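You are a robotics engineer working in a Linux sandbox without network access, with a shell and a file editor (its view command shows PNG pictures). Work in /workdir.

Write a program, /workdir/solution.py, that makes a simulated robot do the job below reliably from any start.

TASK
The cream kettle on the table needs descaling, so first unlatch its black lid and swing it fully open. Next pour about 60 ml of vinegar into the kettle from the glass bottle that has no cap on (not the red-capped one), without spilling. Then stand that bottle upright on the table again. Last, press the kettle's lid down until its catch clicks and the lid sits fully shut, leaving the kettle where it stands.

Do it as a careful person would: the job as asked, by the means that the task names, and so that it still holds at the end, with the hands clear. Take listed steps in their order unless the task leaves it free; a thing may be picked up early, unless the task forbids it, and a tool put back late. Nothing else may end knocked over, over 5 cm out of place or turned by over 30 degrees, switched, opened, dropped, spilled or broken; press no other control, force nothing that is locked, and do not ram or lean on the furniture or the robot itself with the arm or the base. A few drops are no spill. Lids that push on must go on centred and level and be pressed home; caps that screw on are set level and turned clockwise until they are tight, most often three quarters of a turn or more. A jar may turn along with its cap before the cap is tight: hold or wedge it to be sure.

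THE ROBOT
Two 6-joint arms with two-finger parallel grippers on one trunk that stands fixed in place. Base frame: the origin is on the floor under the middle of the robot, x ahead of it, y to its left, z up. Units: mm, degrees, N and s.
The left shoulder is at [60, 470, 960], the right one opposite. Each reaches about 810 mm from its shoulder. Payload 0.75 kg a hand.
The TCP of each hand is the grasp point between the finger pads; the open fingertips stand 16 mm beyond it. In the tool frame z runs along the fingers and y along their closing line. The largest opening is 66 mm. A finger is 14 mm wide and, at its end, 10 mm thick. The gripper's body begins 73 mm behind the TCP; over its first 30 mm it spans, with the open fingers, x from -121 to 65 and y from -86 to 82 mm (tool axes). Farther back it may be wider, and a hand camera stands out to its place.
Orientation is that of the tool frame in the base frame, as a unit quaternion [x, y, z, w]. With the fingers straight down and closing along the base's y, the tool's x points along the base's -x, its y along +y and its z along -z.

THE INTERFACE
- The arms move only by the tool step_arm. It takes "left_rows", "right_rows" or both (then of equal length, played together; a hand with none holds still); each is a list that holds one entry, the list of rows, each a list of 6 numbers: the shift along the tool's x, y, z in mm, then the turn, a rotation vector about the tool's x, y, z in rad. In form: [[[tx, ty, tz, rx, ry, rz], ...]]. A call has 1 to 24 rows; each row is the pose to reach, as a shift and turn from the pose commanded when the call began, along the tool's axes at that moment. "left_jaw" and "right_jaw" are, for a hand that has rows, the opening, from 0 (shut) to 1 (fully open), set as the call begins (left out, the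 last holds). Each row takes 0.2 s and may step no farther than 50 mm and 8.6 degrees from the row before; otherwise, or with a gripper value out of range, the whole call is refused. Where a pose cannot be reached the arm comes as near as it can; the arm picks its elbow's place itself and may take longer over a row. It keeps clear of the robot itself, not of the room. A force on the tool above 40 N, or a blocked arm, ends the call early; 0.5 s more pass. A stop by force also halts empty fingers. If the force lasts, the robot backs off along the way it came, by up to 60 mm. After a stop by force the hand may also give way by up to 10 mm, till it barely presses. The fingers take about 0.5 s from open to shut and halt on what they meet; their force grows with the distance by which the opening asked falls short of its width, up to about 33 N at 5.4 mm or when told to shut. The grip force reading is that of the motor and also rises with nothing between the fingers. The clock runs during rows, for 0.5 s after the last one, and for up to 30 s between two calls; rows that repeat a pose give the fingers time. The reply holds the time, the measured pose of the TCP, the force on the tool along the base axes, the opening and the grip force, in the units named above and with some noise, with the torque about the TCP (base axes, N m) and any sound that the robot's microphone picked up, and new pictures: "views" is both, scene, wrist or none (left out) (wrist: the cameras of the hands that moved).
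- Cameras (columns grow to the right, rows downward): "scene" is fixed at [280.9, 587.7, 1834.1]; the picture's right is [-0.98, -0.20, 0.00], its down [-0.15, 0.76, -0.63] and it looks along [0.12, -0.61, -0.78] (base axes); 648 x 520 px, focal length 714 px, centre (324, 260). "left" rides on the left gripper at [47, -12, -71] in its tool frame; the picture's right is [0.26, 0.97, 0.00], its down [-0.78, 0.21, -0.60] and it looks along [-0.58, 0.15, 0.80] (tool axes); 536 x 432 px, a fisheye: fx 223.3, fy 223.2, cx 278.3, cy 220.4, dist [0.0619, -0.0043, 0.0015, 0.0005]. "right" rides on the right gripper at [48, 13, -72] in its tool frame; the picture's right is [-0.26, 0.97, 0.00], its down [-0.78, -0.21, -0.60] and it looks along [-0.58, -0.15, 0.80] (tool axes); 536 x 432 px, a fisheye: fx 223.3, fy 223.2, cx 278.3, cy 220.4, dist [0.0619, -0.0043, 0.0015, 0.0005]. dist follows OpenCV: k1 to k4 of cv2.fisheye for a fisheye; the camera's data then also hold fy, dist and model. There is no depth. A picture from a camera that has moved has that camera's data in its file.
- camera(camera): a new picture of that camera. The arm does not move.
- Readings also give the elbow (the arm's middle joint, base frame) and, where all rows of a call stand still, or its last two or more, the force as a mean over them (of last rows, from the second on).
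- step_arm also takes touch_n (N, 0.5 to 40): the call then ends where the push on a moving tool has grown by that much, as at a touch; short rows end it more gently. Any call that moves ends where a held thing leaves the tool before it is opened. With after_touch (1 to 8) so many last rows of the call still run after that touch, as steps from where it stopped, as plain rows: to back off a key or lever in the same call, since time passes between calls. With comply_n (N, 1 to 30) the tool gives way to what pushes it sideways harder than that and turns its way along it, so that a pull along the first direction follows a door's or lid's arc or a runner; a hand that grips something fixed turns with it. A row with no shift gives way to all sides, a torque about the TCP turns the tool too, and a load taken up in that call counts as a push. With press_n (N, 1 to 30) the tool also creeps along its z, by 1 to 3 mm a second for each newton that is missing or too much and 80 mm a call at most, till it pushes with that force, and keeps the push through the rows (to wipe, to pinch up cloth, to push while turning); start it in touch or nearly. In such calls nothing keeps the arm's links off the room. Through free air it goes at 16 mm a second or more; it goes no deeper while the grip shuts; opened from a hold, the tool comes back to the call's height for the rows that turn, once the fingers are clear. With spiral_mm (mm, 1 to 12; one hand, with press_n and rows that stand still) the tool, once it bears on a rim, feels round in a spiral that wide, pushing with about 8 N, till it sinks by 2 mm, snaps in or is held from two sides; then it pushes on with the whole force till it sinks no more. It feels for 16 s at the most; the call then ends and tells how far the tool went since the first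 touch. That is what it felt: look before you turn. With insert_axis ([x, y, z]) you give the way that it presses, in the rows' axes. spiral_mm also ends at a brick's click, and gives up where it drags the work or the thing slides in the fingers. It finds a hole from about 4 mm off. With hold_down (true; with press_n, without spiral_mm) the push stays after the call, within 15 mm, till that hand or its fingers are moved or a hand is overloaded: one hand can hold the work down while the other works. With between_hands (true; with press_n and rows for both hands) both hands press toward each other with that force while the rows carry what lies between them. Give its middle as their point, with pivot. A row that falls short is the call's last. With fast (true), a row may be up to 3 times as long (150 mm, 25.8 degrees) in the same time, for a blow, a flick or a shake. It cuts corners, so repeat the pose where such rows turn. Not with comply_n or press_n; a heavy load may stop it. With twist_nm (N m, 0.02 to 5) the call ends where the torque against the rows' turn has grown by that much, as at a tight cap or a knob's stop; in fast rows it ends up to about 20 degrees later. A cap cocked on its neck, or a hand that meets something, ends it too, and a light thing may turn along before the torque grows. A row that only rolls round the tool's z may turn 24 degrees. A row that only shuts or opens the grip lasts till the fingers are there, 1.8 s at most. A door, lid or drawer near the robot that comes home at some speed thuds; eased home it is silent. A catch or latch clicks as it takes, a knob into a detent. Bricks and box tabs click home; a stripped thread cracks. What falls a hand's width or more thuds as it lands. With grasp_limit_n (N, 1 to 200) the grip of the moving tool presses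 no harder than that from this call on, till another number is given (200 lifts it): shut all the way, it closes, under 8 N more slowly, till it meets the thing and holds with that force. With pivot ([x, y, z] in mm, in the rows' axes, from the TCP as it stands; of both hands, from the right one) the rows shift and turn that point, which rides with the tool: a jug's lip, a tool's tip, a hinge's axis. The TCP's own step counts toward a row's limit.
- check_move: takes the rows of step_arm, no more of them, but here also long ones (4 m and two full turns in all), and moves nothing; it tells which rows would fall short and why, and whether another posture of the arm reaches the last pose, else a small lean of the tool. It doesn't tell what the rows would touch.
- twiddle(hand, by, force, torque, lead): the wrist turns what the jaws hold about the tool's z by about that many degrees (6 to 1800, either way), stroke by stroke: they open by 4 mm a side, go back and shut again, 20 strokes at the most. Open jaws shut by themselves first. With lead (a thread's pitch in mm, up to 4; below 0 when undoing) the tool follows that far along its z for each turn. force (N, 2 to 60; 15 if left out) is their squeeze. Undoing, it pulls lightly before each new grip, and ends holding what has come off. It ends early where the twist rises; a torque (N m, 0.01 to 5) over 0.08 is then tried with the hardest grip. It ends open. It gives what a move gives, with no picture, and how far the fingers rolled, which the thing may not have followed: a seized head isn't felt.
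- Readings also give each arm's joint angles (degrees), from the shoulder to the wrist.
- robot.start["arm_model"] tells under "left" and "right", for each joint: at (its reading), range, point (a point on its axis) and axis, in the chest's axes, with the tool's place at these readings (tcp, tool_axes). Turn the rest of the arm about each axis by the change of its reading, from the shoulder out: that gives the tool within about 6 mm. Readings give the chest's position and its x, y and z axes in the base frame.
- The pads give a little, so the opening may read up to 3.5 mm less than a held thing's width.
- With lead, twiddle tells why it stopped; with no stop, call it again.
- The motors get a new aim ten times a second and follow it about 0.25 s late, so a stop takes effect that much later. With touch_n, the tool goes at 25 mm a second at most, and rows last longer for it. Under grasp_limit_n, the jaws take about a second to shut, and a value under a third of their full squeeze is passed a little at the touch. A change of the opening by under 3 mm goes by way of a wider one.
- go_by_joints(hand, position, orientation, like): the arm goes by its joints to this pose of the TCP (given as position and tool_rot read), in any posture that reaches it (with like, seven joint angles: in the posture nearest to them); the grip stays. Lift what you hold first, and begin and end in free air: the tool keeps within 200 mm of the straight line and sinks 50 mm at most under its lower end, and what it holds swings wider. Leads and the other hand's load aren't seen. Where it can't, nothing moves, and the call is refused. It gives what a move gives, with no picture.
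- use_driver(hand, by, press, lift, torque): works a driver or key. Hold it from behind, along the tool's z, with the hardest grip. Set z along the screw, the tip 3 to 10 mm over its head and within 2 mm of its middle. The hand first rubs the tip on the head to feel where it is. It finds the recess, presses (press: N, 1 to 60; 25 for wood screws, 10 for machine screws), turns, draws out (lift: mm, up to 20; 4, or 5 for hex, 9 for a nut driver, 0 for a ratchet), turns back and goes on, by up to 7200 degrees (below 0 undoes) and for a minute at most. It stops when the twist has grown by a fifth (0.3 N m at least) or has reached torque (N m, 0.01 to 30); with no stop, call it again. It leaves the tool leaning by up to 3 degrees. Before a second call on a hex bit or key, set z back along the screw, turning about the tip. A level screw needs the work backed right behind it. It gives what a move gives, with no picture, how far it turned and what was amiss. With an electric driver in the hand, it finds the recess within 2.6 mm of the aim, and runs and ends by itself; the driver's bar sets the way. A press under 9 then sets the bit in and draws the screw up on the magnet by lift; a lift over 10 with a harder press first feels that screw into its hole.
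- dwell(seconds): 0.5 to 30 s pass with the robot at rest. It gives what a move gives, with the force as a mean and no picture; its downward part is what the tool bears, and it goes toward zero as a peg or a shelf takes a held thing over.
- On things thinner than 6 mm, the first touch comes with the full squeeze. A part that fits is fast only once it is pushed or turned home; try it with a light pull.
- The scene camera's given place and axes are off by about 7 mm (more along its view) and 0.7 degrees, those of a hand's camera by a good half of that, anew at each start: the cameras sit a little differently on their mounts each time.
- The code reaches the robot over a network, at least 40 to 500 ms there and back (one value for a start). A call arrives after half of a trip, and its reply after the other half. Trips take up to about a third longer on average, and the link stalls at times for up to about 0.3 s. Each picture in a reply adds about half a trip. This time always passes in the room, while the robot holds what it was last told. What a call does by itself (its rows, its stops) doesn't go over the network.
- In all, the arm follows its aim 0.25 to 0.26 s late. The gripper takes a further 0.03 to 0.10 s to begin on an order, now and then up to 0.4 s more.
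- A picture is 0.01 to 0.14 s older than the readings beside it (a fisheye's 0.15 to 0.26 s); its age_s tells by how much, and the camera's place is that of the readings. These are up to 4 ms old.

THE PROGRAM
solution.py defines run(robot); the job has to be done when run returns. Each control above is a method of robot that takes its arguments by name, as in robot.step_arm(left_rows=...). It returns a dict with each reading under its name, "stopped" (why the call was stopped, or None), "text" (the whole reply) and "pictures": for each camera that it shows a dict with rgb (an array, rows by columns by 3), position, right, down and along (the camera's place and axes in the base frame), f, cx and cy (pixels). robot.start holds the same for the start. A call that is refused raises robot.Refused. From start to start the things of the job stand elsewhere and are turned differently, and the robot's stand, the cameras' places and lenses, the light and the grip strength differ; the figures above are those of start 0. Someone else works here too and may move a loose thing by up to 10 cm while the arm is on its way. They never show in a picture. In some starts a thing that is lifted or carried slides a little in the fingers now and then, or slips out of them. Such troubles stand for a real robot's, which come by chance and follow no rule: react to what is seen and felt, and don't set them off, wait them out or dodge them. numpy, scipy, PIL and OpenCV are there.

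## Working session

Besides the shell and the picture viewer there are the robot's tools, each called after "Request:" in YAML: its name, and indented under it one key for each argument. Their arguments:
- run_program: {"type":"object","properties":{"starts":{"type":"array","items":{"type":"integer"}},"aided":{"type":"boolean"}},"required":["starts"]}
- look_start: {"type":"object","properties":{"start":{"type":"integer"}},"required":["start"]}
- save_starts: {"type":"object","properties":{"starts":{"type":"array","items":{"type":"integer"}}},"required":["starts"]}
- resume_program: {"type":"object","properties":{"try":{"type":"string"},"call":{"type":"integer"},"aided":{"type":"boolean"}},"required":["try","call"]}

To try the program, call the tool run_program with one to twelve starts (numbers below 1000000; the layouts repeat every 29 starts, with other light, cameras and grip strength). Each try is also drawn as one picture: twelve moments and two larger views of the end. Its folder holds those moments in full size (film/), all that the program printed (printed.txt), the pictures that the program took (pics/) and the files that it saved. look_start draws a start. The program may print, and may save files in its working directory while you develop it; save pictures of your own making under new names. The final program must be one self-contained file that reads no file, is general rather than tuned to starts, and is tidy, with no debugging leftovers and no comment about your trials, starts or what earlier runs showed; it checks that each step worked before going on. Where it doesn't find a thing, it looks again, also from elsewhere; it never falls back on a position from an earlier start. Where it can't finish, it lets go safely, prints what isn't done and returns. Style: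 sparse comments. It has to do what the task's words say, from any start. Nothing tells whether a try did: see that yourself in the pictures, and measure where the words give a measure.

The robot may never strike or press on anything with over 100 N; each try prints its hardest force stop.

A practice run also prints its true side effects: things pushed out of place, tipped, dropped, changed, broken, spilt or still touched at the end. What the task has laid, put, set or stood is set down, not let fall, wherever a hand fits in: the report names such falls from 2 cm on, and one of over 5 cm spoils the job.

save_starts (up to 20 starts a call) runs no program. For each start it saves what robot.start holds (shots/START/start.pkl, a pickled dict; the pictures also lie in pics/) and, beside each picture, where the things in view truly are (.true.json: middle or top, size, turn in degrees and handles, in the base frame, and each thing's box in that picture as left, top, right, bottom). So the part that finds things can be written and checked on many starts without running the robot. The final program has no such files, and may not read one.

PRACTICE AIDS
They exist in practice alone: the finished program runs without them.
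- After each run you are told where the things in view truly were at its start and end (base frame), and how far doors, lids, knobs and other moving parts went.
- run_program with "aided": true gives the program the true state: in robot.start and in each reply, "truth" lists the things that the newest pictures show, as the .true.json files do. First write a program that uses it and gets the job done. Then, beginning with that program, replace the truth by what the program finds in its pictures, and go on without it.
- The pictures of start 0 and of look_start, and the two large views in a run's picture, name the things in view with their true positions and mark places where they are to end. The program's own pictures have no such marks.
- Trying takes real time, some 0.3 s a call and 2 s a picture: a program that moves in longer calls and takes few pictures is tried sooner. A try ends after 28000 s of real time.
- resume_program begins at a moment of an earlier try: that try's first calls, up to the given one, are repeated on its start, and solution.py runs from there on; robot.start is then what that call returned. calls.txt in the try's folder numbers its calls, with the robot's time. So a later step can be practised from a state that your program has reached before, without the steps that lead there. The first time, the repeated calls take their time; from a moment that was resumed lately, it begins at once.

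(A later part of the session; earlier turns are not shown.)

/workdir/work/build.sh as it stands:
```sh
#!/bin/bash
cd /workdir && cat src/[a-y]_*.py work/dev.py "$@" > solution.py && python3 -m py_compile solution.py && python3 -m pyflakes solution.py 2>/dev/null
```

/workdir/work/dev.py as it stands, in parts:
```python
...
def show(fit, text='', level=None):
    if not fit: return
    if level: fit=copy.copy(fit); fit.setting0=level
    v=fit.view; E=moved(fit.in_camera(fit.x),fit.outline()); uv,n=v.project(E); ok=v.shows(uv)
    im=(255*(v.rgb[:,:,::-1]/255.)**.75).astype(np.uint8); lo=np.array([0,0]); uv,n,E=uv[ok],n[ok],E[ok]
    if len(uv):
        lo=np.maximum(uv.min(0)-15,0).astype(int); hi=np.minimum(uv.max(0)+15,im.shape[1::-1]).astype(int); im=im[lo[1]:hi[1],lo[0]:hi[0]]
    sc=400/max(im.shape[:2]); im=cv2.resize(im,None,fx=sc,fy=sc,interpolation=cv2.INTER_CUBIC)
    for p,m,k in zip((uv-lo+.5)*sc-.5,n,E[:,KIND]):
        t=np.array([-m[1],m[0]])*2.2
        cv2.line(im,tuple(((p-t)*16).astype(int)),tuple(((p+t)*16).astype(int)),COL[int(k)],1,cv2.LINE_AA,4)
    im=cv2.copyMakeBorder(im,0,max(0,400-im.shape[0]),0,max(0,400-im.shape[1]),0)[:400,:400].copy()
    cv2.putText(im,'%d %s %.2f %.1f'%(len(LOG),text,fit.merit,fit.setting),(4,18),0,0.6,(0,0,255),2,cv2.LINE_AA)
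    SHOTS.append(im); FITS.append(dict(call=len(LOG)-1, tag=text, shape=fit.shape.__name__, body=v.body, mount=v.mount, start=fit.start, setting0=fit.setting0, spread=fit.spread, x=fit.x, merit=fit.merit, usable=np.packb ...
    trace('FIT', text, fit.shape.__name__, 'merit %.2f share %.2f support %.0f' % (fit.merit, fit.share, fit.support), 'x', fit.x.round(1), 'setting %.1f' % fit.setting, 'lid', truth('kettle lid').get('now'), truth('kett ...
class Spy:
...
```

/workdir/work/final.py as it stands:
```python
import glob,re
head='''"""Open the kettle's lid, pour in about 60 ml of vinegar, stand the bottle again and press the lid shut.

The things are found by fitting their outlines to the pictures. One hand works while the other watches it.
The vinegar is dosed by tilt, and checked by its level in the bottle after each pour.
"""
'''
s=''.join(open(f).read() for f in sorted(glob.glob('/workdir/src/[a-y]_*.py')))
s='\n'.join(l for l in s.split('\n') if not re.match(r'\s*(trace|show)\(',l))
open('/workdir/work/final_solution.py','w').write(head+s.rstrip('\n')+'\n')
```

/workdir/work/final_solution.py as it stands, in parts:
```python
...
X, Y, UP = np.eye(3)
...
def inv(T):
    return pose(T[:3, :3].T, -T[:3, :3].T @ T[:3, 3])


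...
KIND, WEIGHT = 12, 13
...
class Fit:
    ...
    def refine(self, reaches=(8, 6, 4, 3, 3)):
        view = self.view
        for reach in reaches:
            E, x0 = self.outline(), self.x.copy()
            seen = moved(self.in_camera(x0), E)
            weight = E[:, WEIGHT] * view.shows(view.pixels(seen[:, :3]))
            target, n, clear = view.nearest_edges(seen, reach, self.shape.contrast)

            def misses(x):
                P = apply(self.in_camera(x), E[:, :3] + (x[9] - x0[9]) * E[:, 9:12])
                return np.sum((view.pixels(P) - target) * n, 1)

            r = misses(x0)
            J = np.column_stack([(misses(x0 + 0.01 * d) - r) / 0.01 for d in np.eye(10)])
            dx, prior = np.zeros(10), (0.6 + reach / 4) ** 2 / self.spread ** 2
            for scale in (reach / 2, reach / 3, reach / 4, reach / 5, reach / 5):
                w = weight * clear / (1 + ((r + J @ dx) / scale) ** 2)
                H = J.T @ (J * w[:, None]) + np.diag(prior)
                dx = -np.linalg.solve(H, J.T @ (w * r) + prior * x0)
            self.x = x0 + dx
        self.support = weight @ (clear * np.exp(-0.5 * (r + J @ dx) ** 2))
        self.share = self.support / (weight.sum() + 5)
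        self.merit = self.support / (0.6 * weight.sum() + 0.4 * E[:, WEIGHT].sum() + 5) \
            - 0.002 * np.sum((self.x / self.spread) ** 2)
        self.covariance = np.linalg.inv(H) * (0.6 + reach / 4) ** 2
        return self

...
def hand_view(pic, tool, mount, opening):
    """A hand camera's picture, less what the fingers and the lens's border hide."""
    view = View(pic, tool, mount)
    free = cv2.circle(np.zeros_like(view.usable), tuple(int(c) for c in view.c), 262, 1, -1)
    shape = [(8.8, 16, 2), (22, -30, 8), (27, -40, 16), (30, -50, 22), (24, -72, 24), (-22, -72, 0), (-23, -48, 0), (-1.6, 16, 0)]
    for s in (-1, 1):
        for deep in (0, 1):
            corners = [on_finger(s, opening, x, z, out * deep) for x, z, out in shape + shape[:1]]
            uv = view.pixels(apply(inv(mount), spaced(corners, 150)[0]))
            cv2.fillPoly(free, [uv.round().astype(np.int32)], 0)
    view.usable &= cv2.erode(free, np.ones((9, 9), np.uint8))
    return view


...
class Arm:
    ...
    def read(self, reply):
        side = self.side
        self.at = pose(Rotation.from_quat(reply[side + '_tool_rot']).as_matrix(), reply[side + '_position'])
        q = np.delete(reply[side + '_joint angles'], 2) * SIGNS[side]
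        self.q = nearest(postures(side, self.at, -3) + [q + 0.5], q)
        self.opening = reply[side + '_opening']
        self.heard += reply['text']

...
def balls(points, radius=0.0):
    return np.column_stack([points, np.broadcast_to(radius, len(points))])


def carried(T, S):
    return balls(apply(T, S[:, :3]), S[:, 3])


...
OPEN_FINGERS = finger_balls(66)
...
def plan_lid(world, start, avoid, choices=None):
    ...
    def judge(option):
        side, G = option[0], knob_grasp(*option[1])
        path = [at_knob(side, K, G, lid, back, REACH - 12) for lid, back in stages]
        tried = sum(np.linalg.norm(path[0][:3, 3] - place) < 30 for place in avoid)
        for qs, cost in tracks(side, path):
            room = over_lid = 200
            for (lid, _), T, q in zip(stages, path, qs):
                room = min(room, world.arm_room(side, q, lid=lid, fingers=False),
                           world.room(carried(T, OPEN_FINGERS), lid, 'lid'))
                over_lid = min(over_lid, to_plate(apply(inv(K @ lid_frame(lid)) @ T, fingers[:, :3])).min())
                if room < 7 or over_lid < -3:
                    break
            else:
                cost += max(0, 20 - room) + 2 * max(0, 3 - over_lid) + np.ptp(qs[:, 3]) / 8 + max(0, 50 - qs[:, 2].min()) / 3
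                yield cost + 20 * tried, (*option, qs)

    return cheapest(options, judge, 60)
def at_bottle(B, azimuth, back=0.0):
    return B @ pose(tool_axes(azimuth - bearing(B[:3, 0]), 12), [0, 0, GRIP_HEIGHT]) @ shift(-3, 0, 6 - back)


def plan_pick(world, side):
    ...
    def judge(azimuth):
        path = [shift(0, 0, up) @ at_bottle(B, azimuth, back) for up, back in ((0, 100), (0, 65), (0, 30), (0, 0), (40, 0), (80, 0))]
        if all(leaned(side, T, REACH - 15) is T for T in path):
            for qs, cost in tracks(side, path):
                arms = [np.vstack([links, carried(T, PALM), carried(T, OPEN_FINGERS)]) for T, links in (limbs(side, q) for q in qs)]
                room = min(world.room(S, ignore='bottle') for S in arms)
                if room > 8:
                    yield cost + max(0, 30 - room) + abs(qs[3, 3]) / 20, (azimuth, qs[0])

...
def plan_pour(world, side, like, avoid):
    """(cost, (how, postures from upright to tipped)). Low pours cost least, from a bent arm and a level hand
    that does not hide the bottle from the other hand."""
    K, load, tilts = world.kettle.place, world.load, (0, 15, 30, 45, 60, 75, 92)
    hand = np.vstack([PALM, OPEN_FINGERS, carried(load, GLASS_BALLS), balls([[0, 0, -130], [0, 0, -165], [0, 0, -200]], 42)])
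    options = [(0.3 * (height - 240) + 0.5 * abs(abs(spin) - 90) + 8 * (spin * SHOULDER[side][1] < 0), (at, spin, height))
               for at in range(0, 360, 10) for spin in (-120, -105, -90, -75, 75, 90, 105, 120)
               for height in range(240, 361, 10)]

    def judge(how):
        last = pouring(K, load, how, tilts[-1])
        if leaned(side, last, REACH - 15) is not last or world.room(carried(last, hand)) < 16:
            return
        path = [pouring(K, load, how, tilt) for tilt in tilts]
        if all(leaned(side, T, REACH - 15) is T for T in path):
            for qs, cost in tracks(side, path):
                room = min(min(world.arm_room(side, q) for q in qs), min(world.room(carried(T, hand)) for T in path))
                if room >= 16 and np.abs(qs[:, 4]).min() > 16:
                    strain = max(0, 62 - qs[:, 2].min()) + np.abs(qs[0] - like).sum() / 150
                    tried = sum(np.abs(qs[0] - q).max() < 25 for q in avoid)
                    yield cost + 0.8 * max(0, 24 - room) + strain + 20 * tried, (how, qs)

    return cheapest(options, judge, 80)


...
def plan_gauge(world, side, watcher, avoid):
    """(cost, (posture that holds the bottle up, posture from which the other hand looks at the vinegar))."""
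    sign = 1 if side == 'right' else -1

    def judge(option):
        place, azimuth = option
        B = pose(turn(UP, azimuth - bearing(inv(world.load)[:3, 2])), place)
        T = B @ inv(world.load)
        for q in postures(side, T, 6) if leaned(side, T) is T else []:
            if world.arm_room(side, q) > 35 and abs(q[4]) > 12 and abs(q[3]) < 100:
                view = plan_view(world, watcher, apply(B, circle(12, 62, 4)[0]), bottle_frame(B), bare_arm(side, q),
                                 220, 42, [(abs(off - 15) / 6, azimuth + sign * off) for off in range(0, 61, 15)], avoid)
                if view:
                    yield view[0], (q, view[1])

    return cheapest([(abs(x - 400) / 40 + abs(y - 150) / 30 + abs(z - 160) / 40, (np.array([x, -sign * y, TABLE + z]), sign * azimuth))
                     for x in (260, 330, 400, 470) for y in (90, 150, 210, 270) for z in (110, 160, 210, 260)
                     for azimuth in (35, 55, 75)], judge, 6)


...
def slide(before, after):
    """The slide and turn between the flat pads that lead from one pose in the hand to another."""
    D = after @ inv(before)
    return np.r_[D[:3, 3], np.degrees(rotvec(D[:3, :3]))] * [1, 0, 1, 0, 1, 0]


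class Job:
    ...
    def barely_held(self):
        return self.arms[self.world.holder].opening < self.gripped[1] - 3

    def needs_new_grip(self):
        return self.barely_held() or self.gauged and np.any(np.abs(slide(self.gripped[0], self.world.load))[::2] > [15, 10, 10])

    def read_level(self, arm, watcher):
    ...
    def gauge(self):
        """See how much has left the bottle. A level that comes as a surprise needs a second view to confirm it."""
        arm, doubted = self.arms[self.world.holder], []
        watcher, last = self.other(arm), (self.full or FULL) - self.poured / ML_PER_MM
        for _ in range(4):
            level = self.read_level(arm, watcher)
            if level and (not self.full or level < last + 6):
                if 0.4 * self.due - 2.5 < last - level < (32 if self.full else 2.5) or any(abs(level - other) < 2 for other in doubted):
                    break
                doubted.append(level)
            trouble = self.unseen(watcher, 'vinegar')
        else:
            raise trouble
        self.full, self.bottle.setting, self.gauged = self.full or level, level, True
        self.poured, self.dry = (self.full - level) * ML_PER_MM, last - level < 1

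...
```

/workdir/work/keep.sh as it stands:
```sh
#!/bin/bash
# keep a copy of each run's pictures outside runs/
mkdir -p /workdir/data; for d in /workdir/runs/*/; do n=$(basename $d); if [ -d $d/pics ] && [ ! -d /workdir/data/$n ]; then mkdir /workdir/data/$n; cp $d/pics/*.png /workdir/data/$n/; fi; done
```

```bash
cd /workdir && python - <<'EOF'
def edit(p,*pairs):
    s=open(p).read()
    for a,b in pairs:
        assert s.count(a)==1,(p,a,s.count(a)); s=s.replace(a,b)
    open(p,'w').write(s)
edit('src/b_vision.py',('''        self.support = weight @ (clear * np.exp(-0.5 * (r + J @ dx) ** 2))
        self.share = self.support / (weight.sum() + 5)
        self.merit = self.support / (0.6 * weight.sum() + 0.4 * E[:, WEIGHT].sum() + 5) \\
            - 0.002 * np.sum((self.x / self.spread) ** 2)
        self.covariance = np.linalg.inv(H) * (0.6 + reach / 4) ** 2
''','''        support = weight @ (clear * np.exp(-0.5 * (r + J @ dx) ** 2))
        possible = 0.6 * weight.sum() + 0.4 * E[:, WEIGHT].sum() + 5
        self.merit = support / possible - 0.002 * np.sum((self.x / self.spread) ** 2)
'''))
edit('work/dev.py',("'merit %.2f share %.2f support %.0f' % (fit.merit, fit.share, fit.support)","'merit %.2f' % fit.merit"))
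edit('src/c_shapes.py',("(24, -72, 24), (-22, -72, 0), (-23","(24, -72, 24),\n             (-22, -72, 0), (-23"))
edit('src/g_plan.py',
('''                cost += max(0, 20 - room) + 2 * max(0, 3 - over_lid) + np.ptp(qs[:, 3]) / 8 + max(0, 50 - qs[:, 2].min()) / 3
                yield cost + 20 * tried, (*option, qs)
''','''                strain = np.ptp(qs[:, 3]) / 8 + max(0, 50 - qs[:, 2].min()) / 3
                yield cost + max(0, 20 - room) + 2 * max(0, 3 - over_lid) + strain + 20 * tried, (*option, qs)
'''),
('''at_bottle(B, azimuth, back) for up, back in (''','''at_bottle(B, azimuth, back)
                for up, back in ('''),
('''carried(T, OPEN_FINGERS)]) for T, links in''','''carried(T, OPEN_FINGERS)])
                        for T, links in'''),
('''balls([[0, 0, -130], [0, 0, -165], [0, 0, -200]], 42)])''','''balls(np.outer([-130, -165, -200], UP), 42)])'''),
('''abs(z - 160) / 40, (np.array([x''','''abs(z - 160) / 40,
                      (np.array([x'''))
edit('src/h_job.py',
('''        return self.barely_held() or self.gauged and np.any(np.abs(slide(self.gripped[0], self.world.load))[::2] > [15, 10, 10])
''','''        slid = np.abs(slide(self.gripped[0], self.world.load))[::2]
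        return self.barely_held() or self.gauged and np.any(slid > [15, 10, 10])
'''),
('''                if 0.4 * self.due - 2.5 < last - level < (32 if self.full else 2.5) or any(abs(level - other) < 2 for other in doubted):
''','''                likely = 0.4 * self.due - 2.5 < last - level < (32 if self.full else 2.5)
                if likely or any(abs(level - other) < 2 for other in doubted):
'''))
EOF
python work/final.py && python work/lint.py work/final_solution.py && cp work/final_solution.py solution.py && python -m py_compile solution.py
```

```text
attributes never read set()
```

Request:
run_program:
  starts: [142,143,144,203,204,205,206,207,208,210]

```text
start 142: the program ran to its end; ended at 663 s after 229 calls; force stops 0; side effects: none; picture: runs/033_start142/film.png
truly, at the start (base frame, mm): kettle lid middle [478.0, 91.0, 1019.0], turned to -0.0 degrees (shut 0.0, open 82.0); vinegar bottle middle [465.0, -222.0, 911.0], turned 77.0 degrees; kettle middle [500.0, 73.0, 918.0], turned -39.0 degrees; lid middle [500.0, -300.0, 828.0], turned -90.0 degrees
truly, at the end (base frame, mm): kettle lid middle [484.0, 88.0, 1019.0], turned to -0.0 degrees (shut 0.0, open 82.0); vinegar bottle middle [469.0, -222.0, 911.0], turned 75.0 degrees; kettle middle [507.0, 72.0, 918.0], turned -32.0 degrees; lid middle [500.0, -300.0, 828.0], turned -90.0 degrees
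truly, parts that move: kettle lid turns from 0 (shut) to 82 (open) degrees: -0 at the start, -0 to 82 on the way, -0 at the end; left table drawer slides from 0 (shut) to 320 (open) mm: 0 at the start, 0 to 0 on the way, 0 at the end; kettle switch turns from 0 (shut) to 14 (open) degrees: -0 at the start, -0 to -0 on the way, 0 at the end; right table drawer slides from 0 (shut) to 320 (open) mm: 0 at the start, 0 to 0 on the way, 0 at the end
Done; poured about 59 ml.

start 143: the program ran to its end; ended at 527 s after 210 calls; force stops 0; side effects: none; picture: runs/033_start143/film.png
truly, at the start (base frame, mm): kettle lid middle [465.0, 97.0, 1019.0], turned to -0.0 degrees (shut 0.0, open 82.0); vinegar bottle middle [495.0, -214.0, 911.0], turned -97.0 degrees; kettle middle [493.0, 90.0, 918.0], turned -13.0 degrees; work table top [730.0, 150.0, 820.0], turned -90.0 degrees; lid middle [450.0, -350.0, 828.0], turned -90.0 degrees
truly, at the end (base frame, mm): kettle lid middle [463.0, 98.0, 1019.0], turned to -0.0 degrees (shut 0.0, open 82.0); vinegar bottle middle [483.0, -218.0, 911.0], turned -59.0 degrees; kettle middle [490.0, 93.0, 918.0], turned -10.0 degrees; work table top [730.0, 150.0, 820.0], turned -90.0 degrees; lid middle [450.0, -350.0, 828.0], turned -90.0 degrees
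truly, parts that move: kettle lid turns from 0 (shut) to 82 (open) degrees: -0 at the start, -0 to 82 on the way, -0 at the end; left table drawer slides from 0 (shut) to 320 (open) mm: 0 at the start, 0 to 0 on the way, 0 at the end; kettle switch turns from 0 (shut) to 14 (open) degrees: -0 at the start, -0 to -0 on the way, 0 at the end; right table drawer slides from 0 (shut) to 320 (open) mm: 0 at the start, 0 to 0 on the way, 0 at the end
Done; poured about 59 ml.

start 144: the program ran to its end; ended at 712 s after 246 calls; force stops 0; side effects: none; picture: runs/033_start144/film.png
truly, at the start (base frame, mm): kettle lid middle [391.0, 49.0, 1019.0], turned to -0.0 degrees (shut 0.0, open 82.0); vinegar bottle middle [545.0, 8.0, 911.0], turned -99.0 degrees; kettle middle [397.0, 77.0, 918.0], turned 79.0 degrees; lid middle [400.0, -250.0, 828.0], turned -90.0 degrees
truly, at the end (base frame, mm): kettle lid middle [390.0, 50.0, 1019.0], turned to -0.0 degrees (shut 0.0, open 82.0); vinegar bottle middle [545.0, 10.0, 911.0], turned -98.0 degrees; kettle middle [397.0, 77.0, 918.0], turned 78.0 degrees; lid middle [400.0, -250.0, 828.0], turned -90.0 degrees
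truly, parts that move: kettle lid turns from 0 (shut) to 82 (open) degrees: -0 at the start, -0 to 82 on the way, -0 at the end; kettle switch turns from 0 (shut) to 14 (open) degrees: -0 at the start, -0 to -0 on the way, 0 at the end; right table drawer slides from 0 (shut) to 320 (open) mm: 0 at the start, 0 to 0 on the way, 0 at the end
Done; poured about 59 ml.

start 203: the program ran to its end; ended at 672 s after 241 calls; force stops 1, the hardest at 40 N; side effects: none; picture: runs/033_start203/film.png
truly, at the start (base frame, mm): kettle lid middle [502.0, 96.0, 1019.0], turned to -0.0 degrees (shut 0.0, open 82.0); vinegar bottle middle [555.0, -186.0, 911.0], turned -105.0 degrees; kettle middle [505.0, 68.0, 918.0], turned -82.0 degrees; lid middle [550.0, -350.0, 828.0], turned -90.0 degrees
truly, at the end (base frame, mm): kettle lid middle [501.0, 100.0, 1019.0], turned to -0.0 degrees (shut 0.0, open 82.0); vinegar bottle middle [557.0, -186.0, 911.0], turned -105.0 degrees; kettle middle [506.0, 73.0, 918.0], turned -78.0 degrees; lid middle [550.0, -350.0, 828.0], turned -90.0 degrees
truly, parts that move: kettle lid turns from 0 (shut) to 82 (open) degrees: -0 at the start, -0 to 82 on the way, -0 at the end; kettle switch turns from 0 (shut) to 14 (open) degrees: -0 at the start, -0 to -0 on the way, 0 at the end; right table drawer slides from 0 (shut) to 320 (open) mm: 0 at the start, 0 to 0 on the way, 0 at the end
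Trouble: stopped in row 3 (left hand): the force on the tool passed its limit at 40 N (the readings are from after the stop); the commanded pose is now the measured one
Done; poured about 61 ml.

start 204: the program ran to its end; ended at 681 s after 240 calls; force stops 0; side effects: none; picture: runs/033_start204/film.png
truly, at the start (base frame, mm): kettle lid middle [381.0, 168.0, 1019.0], turned to -0.0 degrees (shut 0.0, open 82.0); vinegar bottle middle [422.0, -151.0, 911.0], turned 135.0 degrees; kettle middle [374.0, 140.0, 918.0], turned -103.0 degrees; work table top [680.0, 200.0, 820.0], turned -90.0 degrees; lid middle [400.0, -300.0, 828.0], turned -90.0 degrees; kettle switch middle [274.0, 139.0, 842.0], turned to -0.0 degrees (shut 0.0, open 14.0)
truly, at the end (base frame, mm): kettle lid middle [382.0, 168.0, 1019.0], turned to -0.0 degrees (shut 0.0, open 82.0); vinegar bottle middle [425.0, -149.0, 911.0], turned 135.0 degrees; kettle middle [375.0, 141.0, 918.0], turned -104.0 degrees; work table top [680.0, 200.0, 820.0], turned -90.0 degrees; lid middle [400.0, -300.0, 828.0], turned -90.0 degrees; kettle switch middle [275.0, 142.0, 842.0], turned to 0.0 degrees (shut 0.0, open 14.0)
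truly, parts that move: kettle lid turns from 0 (shut) to 82 (open) degrees: -0 at the start, -0 to 82 on the way, -0 at the end; kettle switch turns from 0 (shut) to 14 (open) degrees: -0 at the start, -0 to -0 on the way, 0 at the end; right table drawer slides from 0 (shut) to 320 (open) mm: 0 at the start, 0 to 0 on the way, 0 at the end
Done; poured about 59 ml.

start 205: the program ran to its end; ended at 647 s after 214 calls; force stops 0; side effects: none; picture: runs/033_start205/film.png
truly, at the start (base frame, mm): kettle lid middle [357.0, 127.0, 1019.0], turned to -0.0 degrees (shut 0.0, open 82.0); vinegar bottle middle [271.0, -98.0, 911.0], turned 152.0 degrees; kettle middle [373.0, 150.0, 918.0], turned 55.0 degrees; work table top [630.0, 200.0, 820.0], turned -90.0 degrees; lid middle [350.0, -300.0, 828.0], turned -90.0 degrees; kettle switch middle [466.0, 114.0, 842.0], turned to -0.0 degrees (shut 0.0, open 14.0)
truly, at the end (base frame, mm): kettle lid middle [359.0, 131.0, 1019.0], turned to -0.0 degrees (shut 0.0, open 82.0); vinegar bottle middle [273.0, -96.0, 911.0], turned 138.0 degrees; kettle middle [375.0, 154.0, 918.0], turned 55.0 degrees; work table top [630.0, 200.0, 820.0], turned -90.0 degrees; lid middle [350.0, -300.0, 828.0], turned -90.0 degrees; kettle switch middle [468.0, 118.0, 842.0], turned to 0.0 degrees (shut 0.0, open 14.0)
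truly, parts that move: kettle lid turns from 0 (shut) to 82 (open) degrees: -0 at the start, -0 to 82 on the way, -0 at the end; kettle switch turns from 0 (shut) to 14 (open) degrees: -0 at the start, -0 to -0 on the way, 0 at the end; right table drawer slides from 0 (shut) to 320 (open) mm: 0 at the start, 0 to 0 on the way, 0 at the end
Done; poured about 55 ml.

start 206: the program ran to its end; ended at 511 s after 203 calls; force stops 0; side effects: none; picture: runs/033_start206/film.png
truly, at the start (base frame, mm): kettle lid middle [403.0, 156.0, 1019.0], turned to -0.0 degrees (shut 0.0, open 82.0); vinegar bottle middle [476.0, -323.0, 911.0], turned -149.0 degrees; kettle middle [389.0, 180.0, 918.0], turned 120.0 degrees; work table top [680.0, 150.0, 820.0], turned -90.0 degrees; lid middle [400.0, -350.0, 828.0], turned -90.0 degrees; kettle switch middle [461.0, 249.0, 842.0], turned to -0.0 degrees (shut 0.0, open 14.0)
truly, at the end (base frame, mm): kettle lid middle [406.0, 162.0, 1019.0], turned to -0.0 degrees (shut 0.0, open 82.0); vinegar bottle middle [478.0, -321.0, 911.0], turned -147.0 degrees; kettle middle [390.0, 185.0, 918.0], turned 126.0 degrees; work table top [680.0, 150.0, 820.0], turned -90.0 degrees; lid middle [400.0, -350.0, 828.0], turned -90.0 degrees
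truly, parts that move: kettle lid turns from 0 (shut) to 82 (open) degrees: -0 at the start, -0 to 82 on the way, -0 at the end; kettle switch turns from 0 (shut) to 14 (open) degrees: -0 at the start, -0 to -0 on the way, 0 at the end; right table drawer slides from 0 (shut) to 320 (open) mm: 0 at the start, 0 to 0 on the way, 0 at the end; left table drawer slides from 0 (shut) to 320 (open) mm: 0 at the start, 0 to 0 on the way, 0 at the end
Done; poured about 60 ml.

start 207: the program ran to its end; ended at 573 s after 199 calls; force stops 0; side effects: none; picture: runs/033_start207/film.png
truly, at the start (base frame, mm): kettle lid middle [395.0, 22.0, 1019.0], turned to -0.0 degrees (shut 0.0, open 82.0); vinegar bottle middle [366.0, -197.0, 911.0], turned 70.0 degrees; kettle middle [404.0, 49.0, 918.0], turned 72.0 degrees; work table top [630.0, 150.0, 820.0], turned -90.0 degrees; lid middle [350.0, -350.0, 828.0], turned -90.0 degrees
truly, at the end (base frame, mm): kettle lid middle [397.0, 26.0, 1019.0], turned to -0.0 degrees (shut 0.0, open 82.0); vinegar bottle middle [368.0, -195.0, 911.0], turned 74.0 degrees; kettle middle [407.0, 52.0, 918.0], turned 71.0 degrees; work table top [630.0, 150.0, 820.0], turned -90.0 degrees; lid middle [350.0, -350.0, 828.0], turned -90.0 degrees
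truly, parts that move: kettle lid turns from 0 (shut) to 82 (open) degrees: -0 at the start, -0 to 82 on the way, -0 at the end; kettle switch turns from 0 (shut) to 14 (open) degrees: -0 at the start, -0 to -0 on the way, 0 at the end; right table drawer slides from 0 (shut) to 320 (open) mm: 0 at the start, 0 to 0 on the way, 0 at the end
Done; poured about 61 ml.

start 208: the program ran to its end; ended at 766 s after 246 calls; force stops 0; side effects: none; picture: runs/033_start208/film.png
truly, at the start (base frame, mm): kettle lid middle [383.0, 123.0, 1019.0], turned to -0.0 degrees (shut 0.0, open 82.0); vinegar bottle middle [352.0, -111.0, 911.0], turned -8.0 degrees; kettle middle [367.0, 100.0, 918.0], turned -123.0 degrees; work table top [630.0, 250.0, 820.0], turned -90.0 degrees; lid middle [350.0, -250.0, 828.0], turned -90.0 degrees
truly, at the end (base frame, mm): kettle lid middle [382.0, 122.0, 1019.0], turned to -0.0 degrees (shut 0.0, open 82.0); vinegar bottle middle [354.0, -110.0, 911.0], turned -19.0 degrees; kettle middle [367.0, 98.0, 918.0], turned -121.0 degrees; work table top [630.0, 250.0, 820.0], turned -90.0 degrees; lid middle [350.0, -250.0, 828.0], turned -90.0 degrees
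truly, parts that move: kettle lid turns from 0 (shut) to 82 (open) degrees: -0 at the start, -0 to 82 on the way, -0 at the end; kettle switch turns from 0 (shut) to 14 (open) degrees: -0 at the start, -0 to -0 on the way, 0 at the end
Trouble: the left hand cannot see the vinegar
Done; poured about 60 ml.

start 210: the program ran to its end; ended at 859 s after 277 calls; force stops 0; side effects: none; picture: runs/033_start210/film.png
truly, at the start (base frame, mm): kettle lid middle [452.0, 47.0, 1019.0], turned to -0.0 degrees (shut 0.0, open 82.0); vinegar bottle middle [487.0, -250.0, 911.0], turned 54.0 degrees; kettle middle [438.0, 22.0, 918.0], turned -119.0 degrees; lid middle [400.0, -400.0, 828.0], turned -90.0 degrees
truly, at the end (base frame, mm): kettle lid middle [453.0, 47.0, 1019.0], turned to -0.0 degrees (shut 0.0, open 82.0); vinegar bottle middle [490.0, -250.0, 911.0], turned 53.0 degrees; kettle middle [438.0, 23.0, 918.0], turned -119.0 degrees; lid middle [400.0, -400.0, 828.0], turned -90.0 degrees
truly, parts that move: kettle lid turns from 0 (shut) to 82 (open) degrees: -0 at the start, -0 to 82 on the way, -0 at the end; right table drawer slides from 0 (shut) to 320 (open) mm: 0 at the start, 0 to 0 on the way, 0 at the end; kettle switch turns from 0 (shut) to 14 (open) degrees: -0 at the start, -0 to -0 on the way, 0 at the end; left table drawer slides from 0 (shut) to 320 (open) mm: 0 at the start, 0 to 0 on the way, 0 at the end
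Done; poured about 64 ml.
```

```bash
cd /workdir && work/keep.sh; cp solution.py work/solution_033.py; ls runs/033_start143 runs/033_start143/film; head -30 runs/033_start143/calls.txt | cut -c1-220; cat runs/033_start143/pics/000_scene.json | head -c 900; ls runs/033_start143/pics | grep png | tr '\n' ' '
```

```text
runs/033_start143:
calls.txt
film
film.png
pics
printed.txt
solution.py

runs/033_start143/film:
00_0s.png
01_41s.png
02_60s.png
03_93s.png
04_126s.png
05_149s.png
06_192s.png
07_233s.png
08_298s.png
09_379s.png
10_435s.png
11_527s.png
1 1.5 s camera
2 26.4 s step_arm
3 26.5 s camera
4 34.4 s step_arm
5 38.4 s step_arm
6 38.5 s camera
7 40.5 s camera
8 44.5 s step_arm
9 44.6 s camera
10 47.6 s step_arm
11 47.7 s camera
12 50.7 s step_arm
13 51.7 s step_arm
14 52.7 s step_arm
15 53.7 s step_arm
16 53.8 s camera
17 56.4 s step_arm
18 60.4 s step_arm
19 60.5 s camera
20 64.4 s step_arm
21 64.5 s camera
22 68.2 s step_arm
23 68.3 s camera
24 72.1 s step_arm
25 72.2 s camera
26 76.0 s step_arm
27 76.1 s camera
28 80.7 s step_arm
29 80.8 s camera
30 84.7 s step_arm
{"position": [-114.1, 561.5, 1647.2], "right": [-0.706, -0.7082, 0.0], "down": [-0.4295, 0.4281, -0.7952], "along": [0.5632, -0.5614, -0.6064], "f": 664.2, "cx": 324.0, "cy": 260.0, "age_s": 0.089}000_left.png 000_right.png 000_scene.png 001_scene.png 004_left.png 008_left.png 009_right.png 012_right.png 015_right.png 021_right.png 025_left.png 027_left.png 030_left.png 032_left.png 035_left.png 037_left.png 040_left.png 042_left.png 045_left.png 053_left.png 056_left.png 062_scene.png 065_right.png 067_right.png 072_right.png 076_right.png 078_right.png 083_right.png 089_right.png 092_right.png 094_right.png 098_left.png 102_left.png 105_left.png 107_right.png 108_left.png 113_right.png 114_left.png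 117_right.png 118_left.png 132_right.png 136_left.png 140_left.png 145_right.png 146_left.png 150_right.png 151_left.png 164_right.png 168_left.png 171_right.png 173_right.png 191_right.png 196_scene.png 199_right.png 202_right.png 203_left.png 205_left.png 212_left.png 215_left.png 218_right.png 220_right.png 222_right.png 225_right.png 227_right.png 229_right.png 231_right.png 233_right.png 241_right.png 244_right.png 
```

View /workdir/runs/033_start143/film.png

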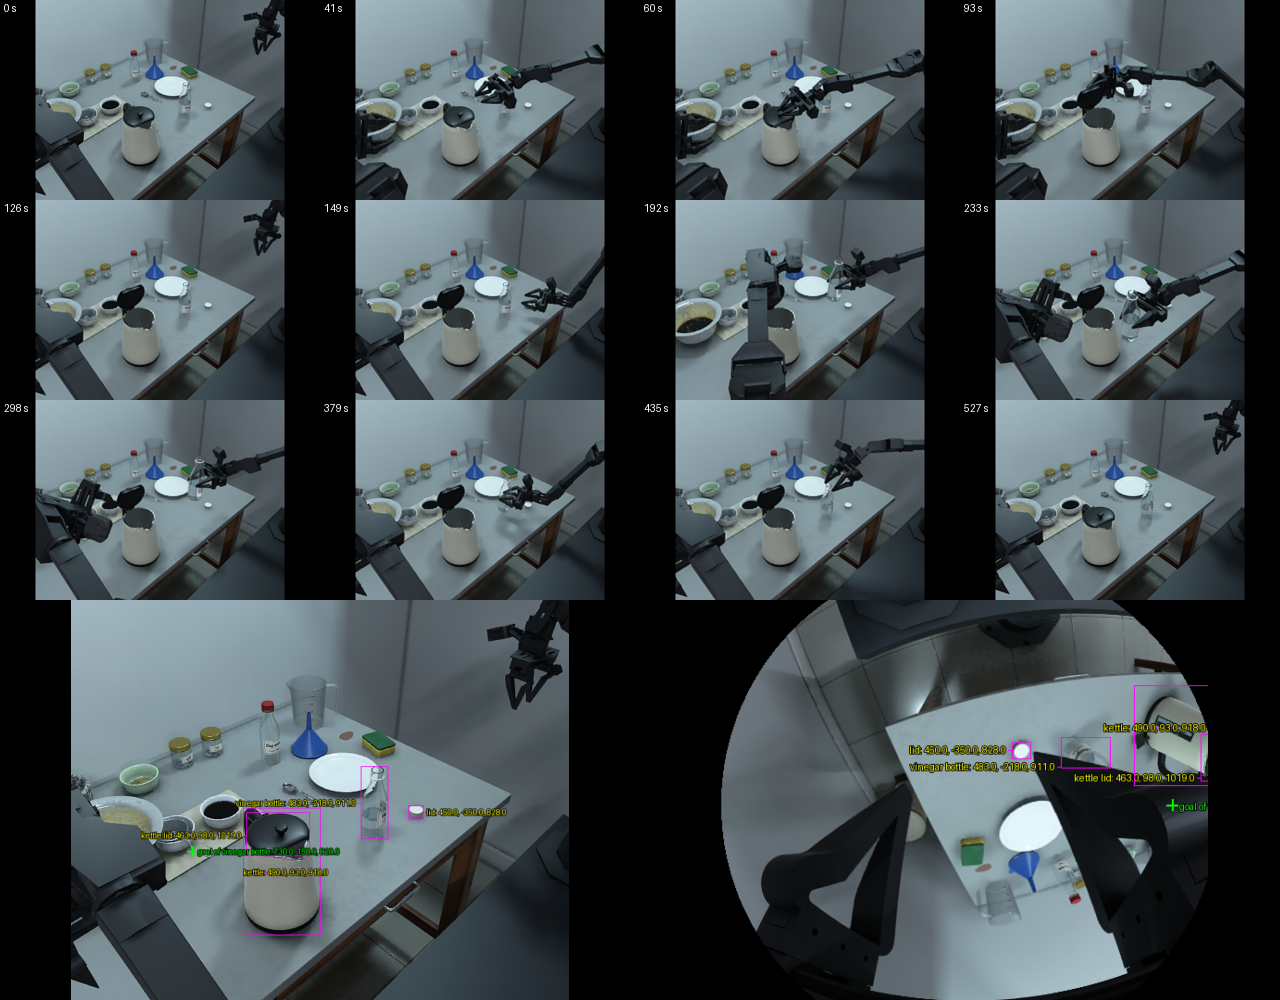

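```bash
cd /workdir && python - <<'EOF'
import cv2,numpy as np
d='runs/033_start143/pics/'
fs='067 072 076 078 083 089 092 094 164 171 173 191'.split()
ims=[]
for f in fs:
    im=cv2.imread(d+f+'_right.png'); im=(255*(im/255.)**.7).astype(np.uint8); cv2.putText(im,f,(4,20),0,.7,(0,0,255),2); ims.append(im)
cv2.imwrite('work/v4.jpg',np.vstack([np.hstack(ims[i:i+4]) for i in range(0,12,4)]),[1,90])
EOF
sed -n 52,85p runs/033_start143/calls.txt | tr '\n' ';'; echo; sed -n 140,170p runs/033_start143/calls.txt | tr '\n' ';'
```

```text
52 148.6 s camera;53 151.8 s step_arm;54 152.8 s step_arm;55 153.8 s step_arm;56 153.9 s camera;57 156.1 s step_arm;58 157.1 s step_arm;59 157.2 s camera;60 159.3 s step_arm;61 159.4 s camera;62 161.5 s step_arm;63 162.6 s step_arm;64 163.6 s step_arm;65 164.6 s step_arm;66 164.7 s camera;67 166.9 s step_arm;68 167.9 s step_arm;69 169.0 s step_arm;70 171.4 s step_arm;71 171.5 s camera;72 175.8 s step_arm;73 175.9 s camera;74 184.1 s step_arm;75 184.2 s camera;76 191.7 s step_arm;77 195.1 s step_arm;78 195.2 s camera;79 206.1 s step_arm;80 209.9 s step_arm;81 210.0 s camera;82 221.1 s step_arm;83 221.2 s camera;84 227.4 s step_arm;85 227.5 s camera;
140 370.0 s step_arm;141 370.1 s camera;142 375.6 s step_arm;143 375.7 s camera;144 379.0 s step_arm;145 380.0 s step_arm;146 381.6 s step_arm;147 382.6 s step_arm;148 383.6 s step_arm;149 384.6 s step_arm;150 385.6 s step_arm;151 386.6 s step_arm;152 387.6 s step_arm;153 388.7 s step_arm;154 389.7 s step_arm;155 390.8 s step_arm;156 391.8 s step_arm;157 393.4 s step_arm;158 394.8 s step_arm;159 396.6 s step_arm;160 396.7 s camera;161 405.1 s step_arm;162 410.7 s step_arm;163 411.5 s step_arm;164 411.6 s camera;165 434.5 s step_arm;166 434.6 s camera;167 442.3 s step_arm;168 445.3 s step_arm;169 445.4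 s camera;170 447.9 s camera;
```

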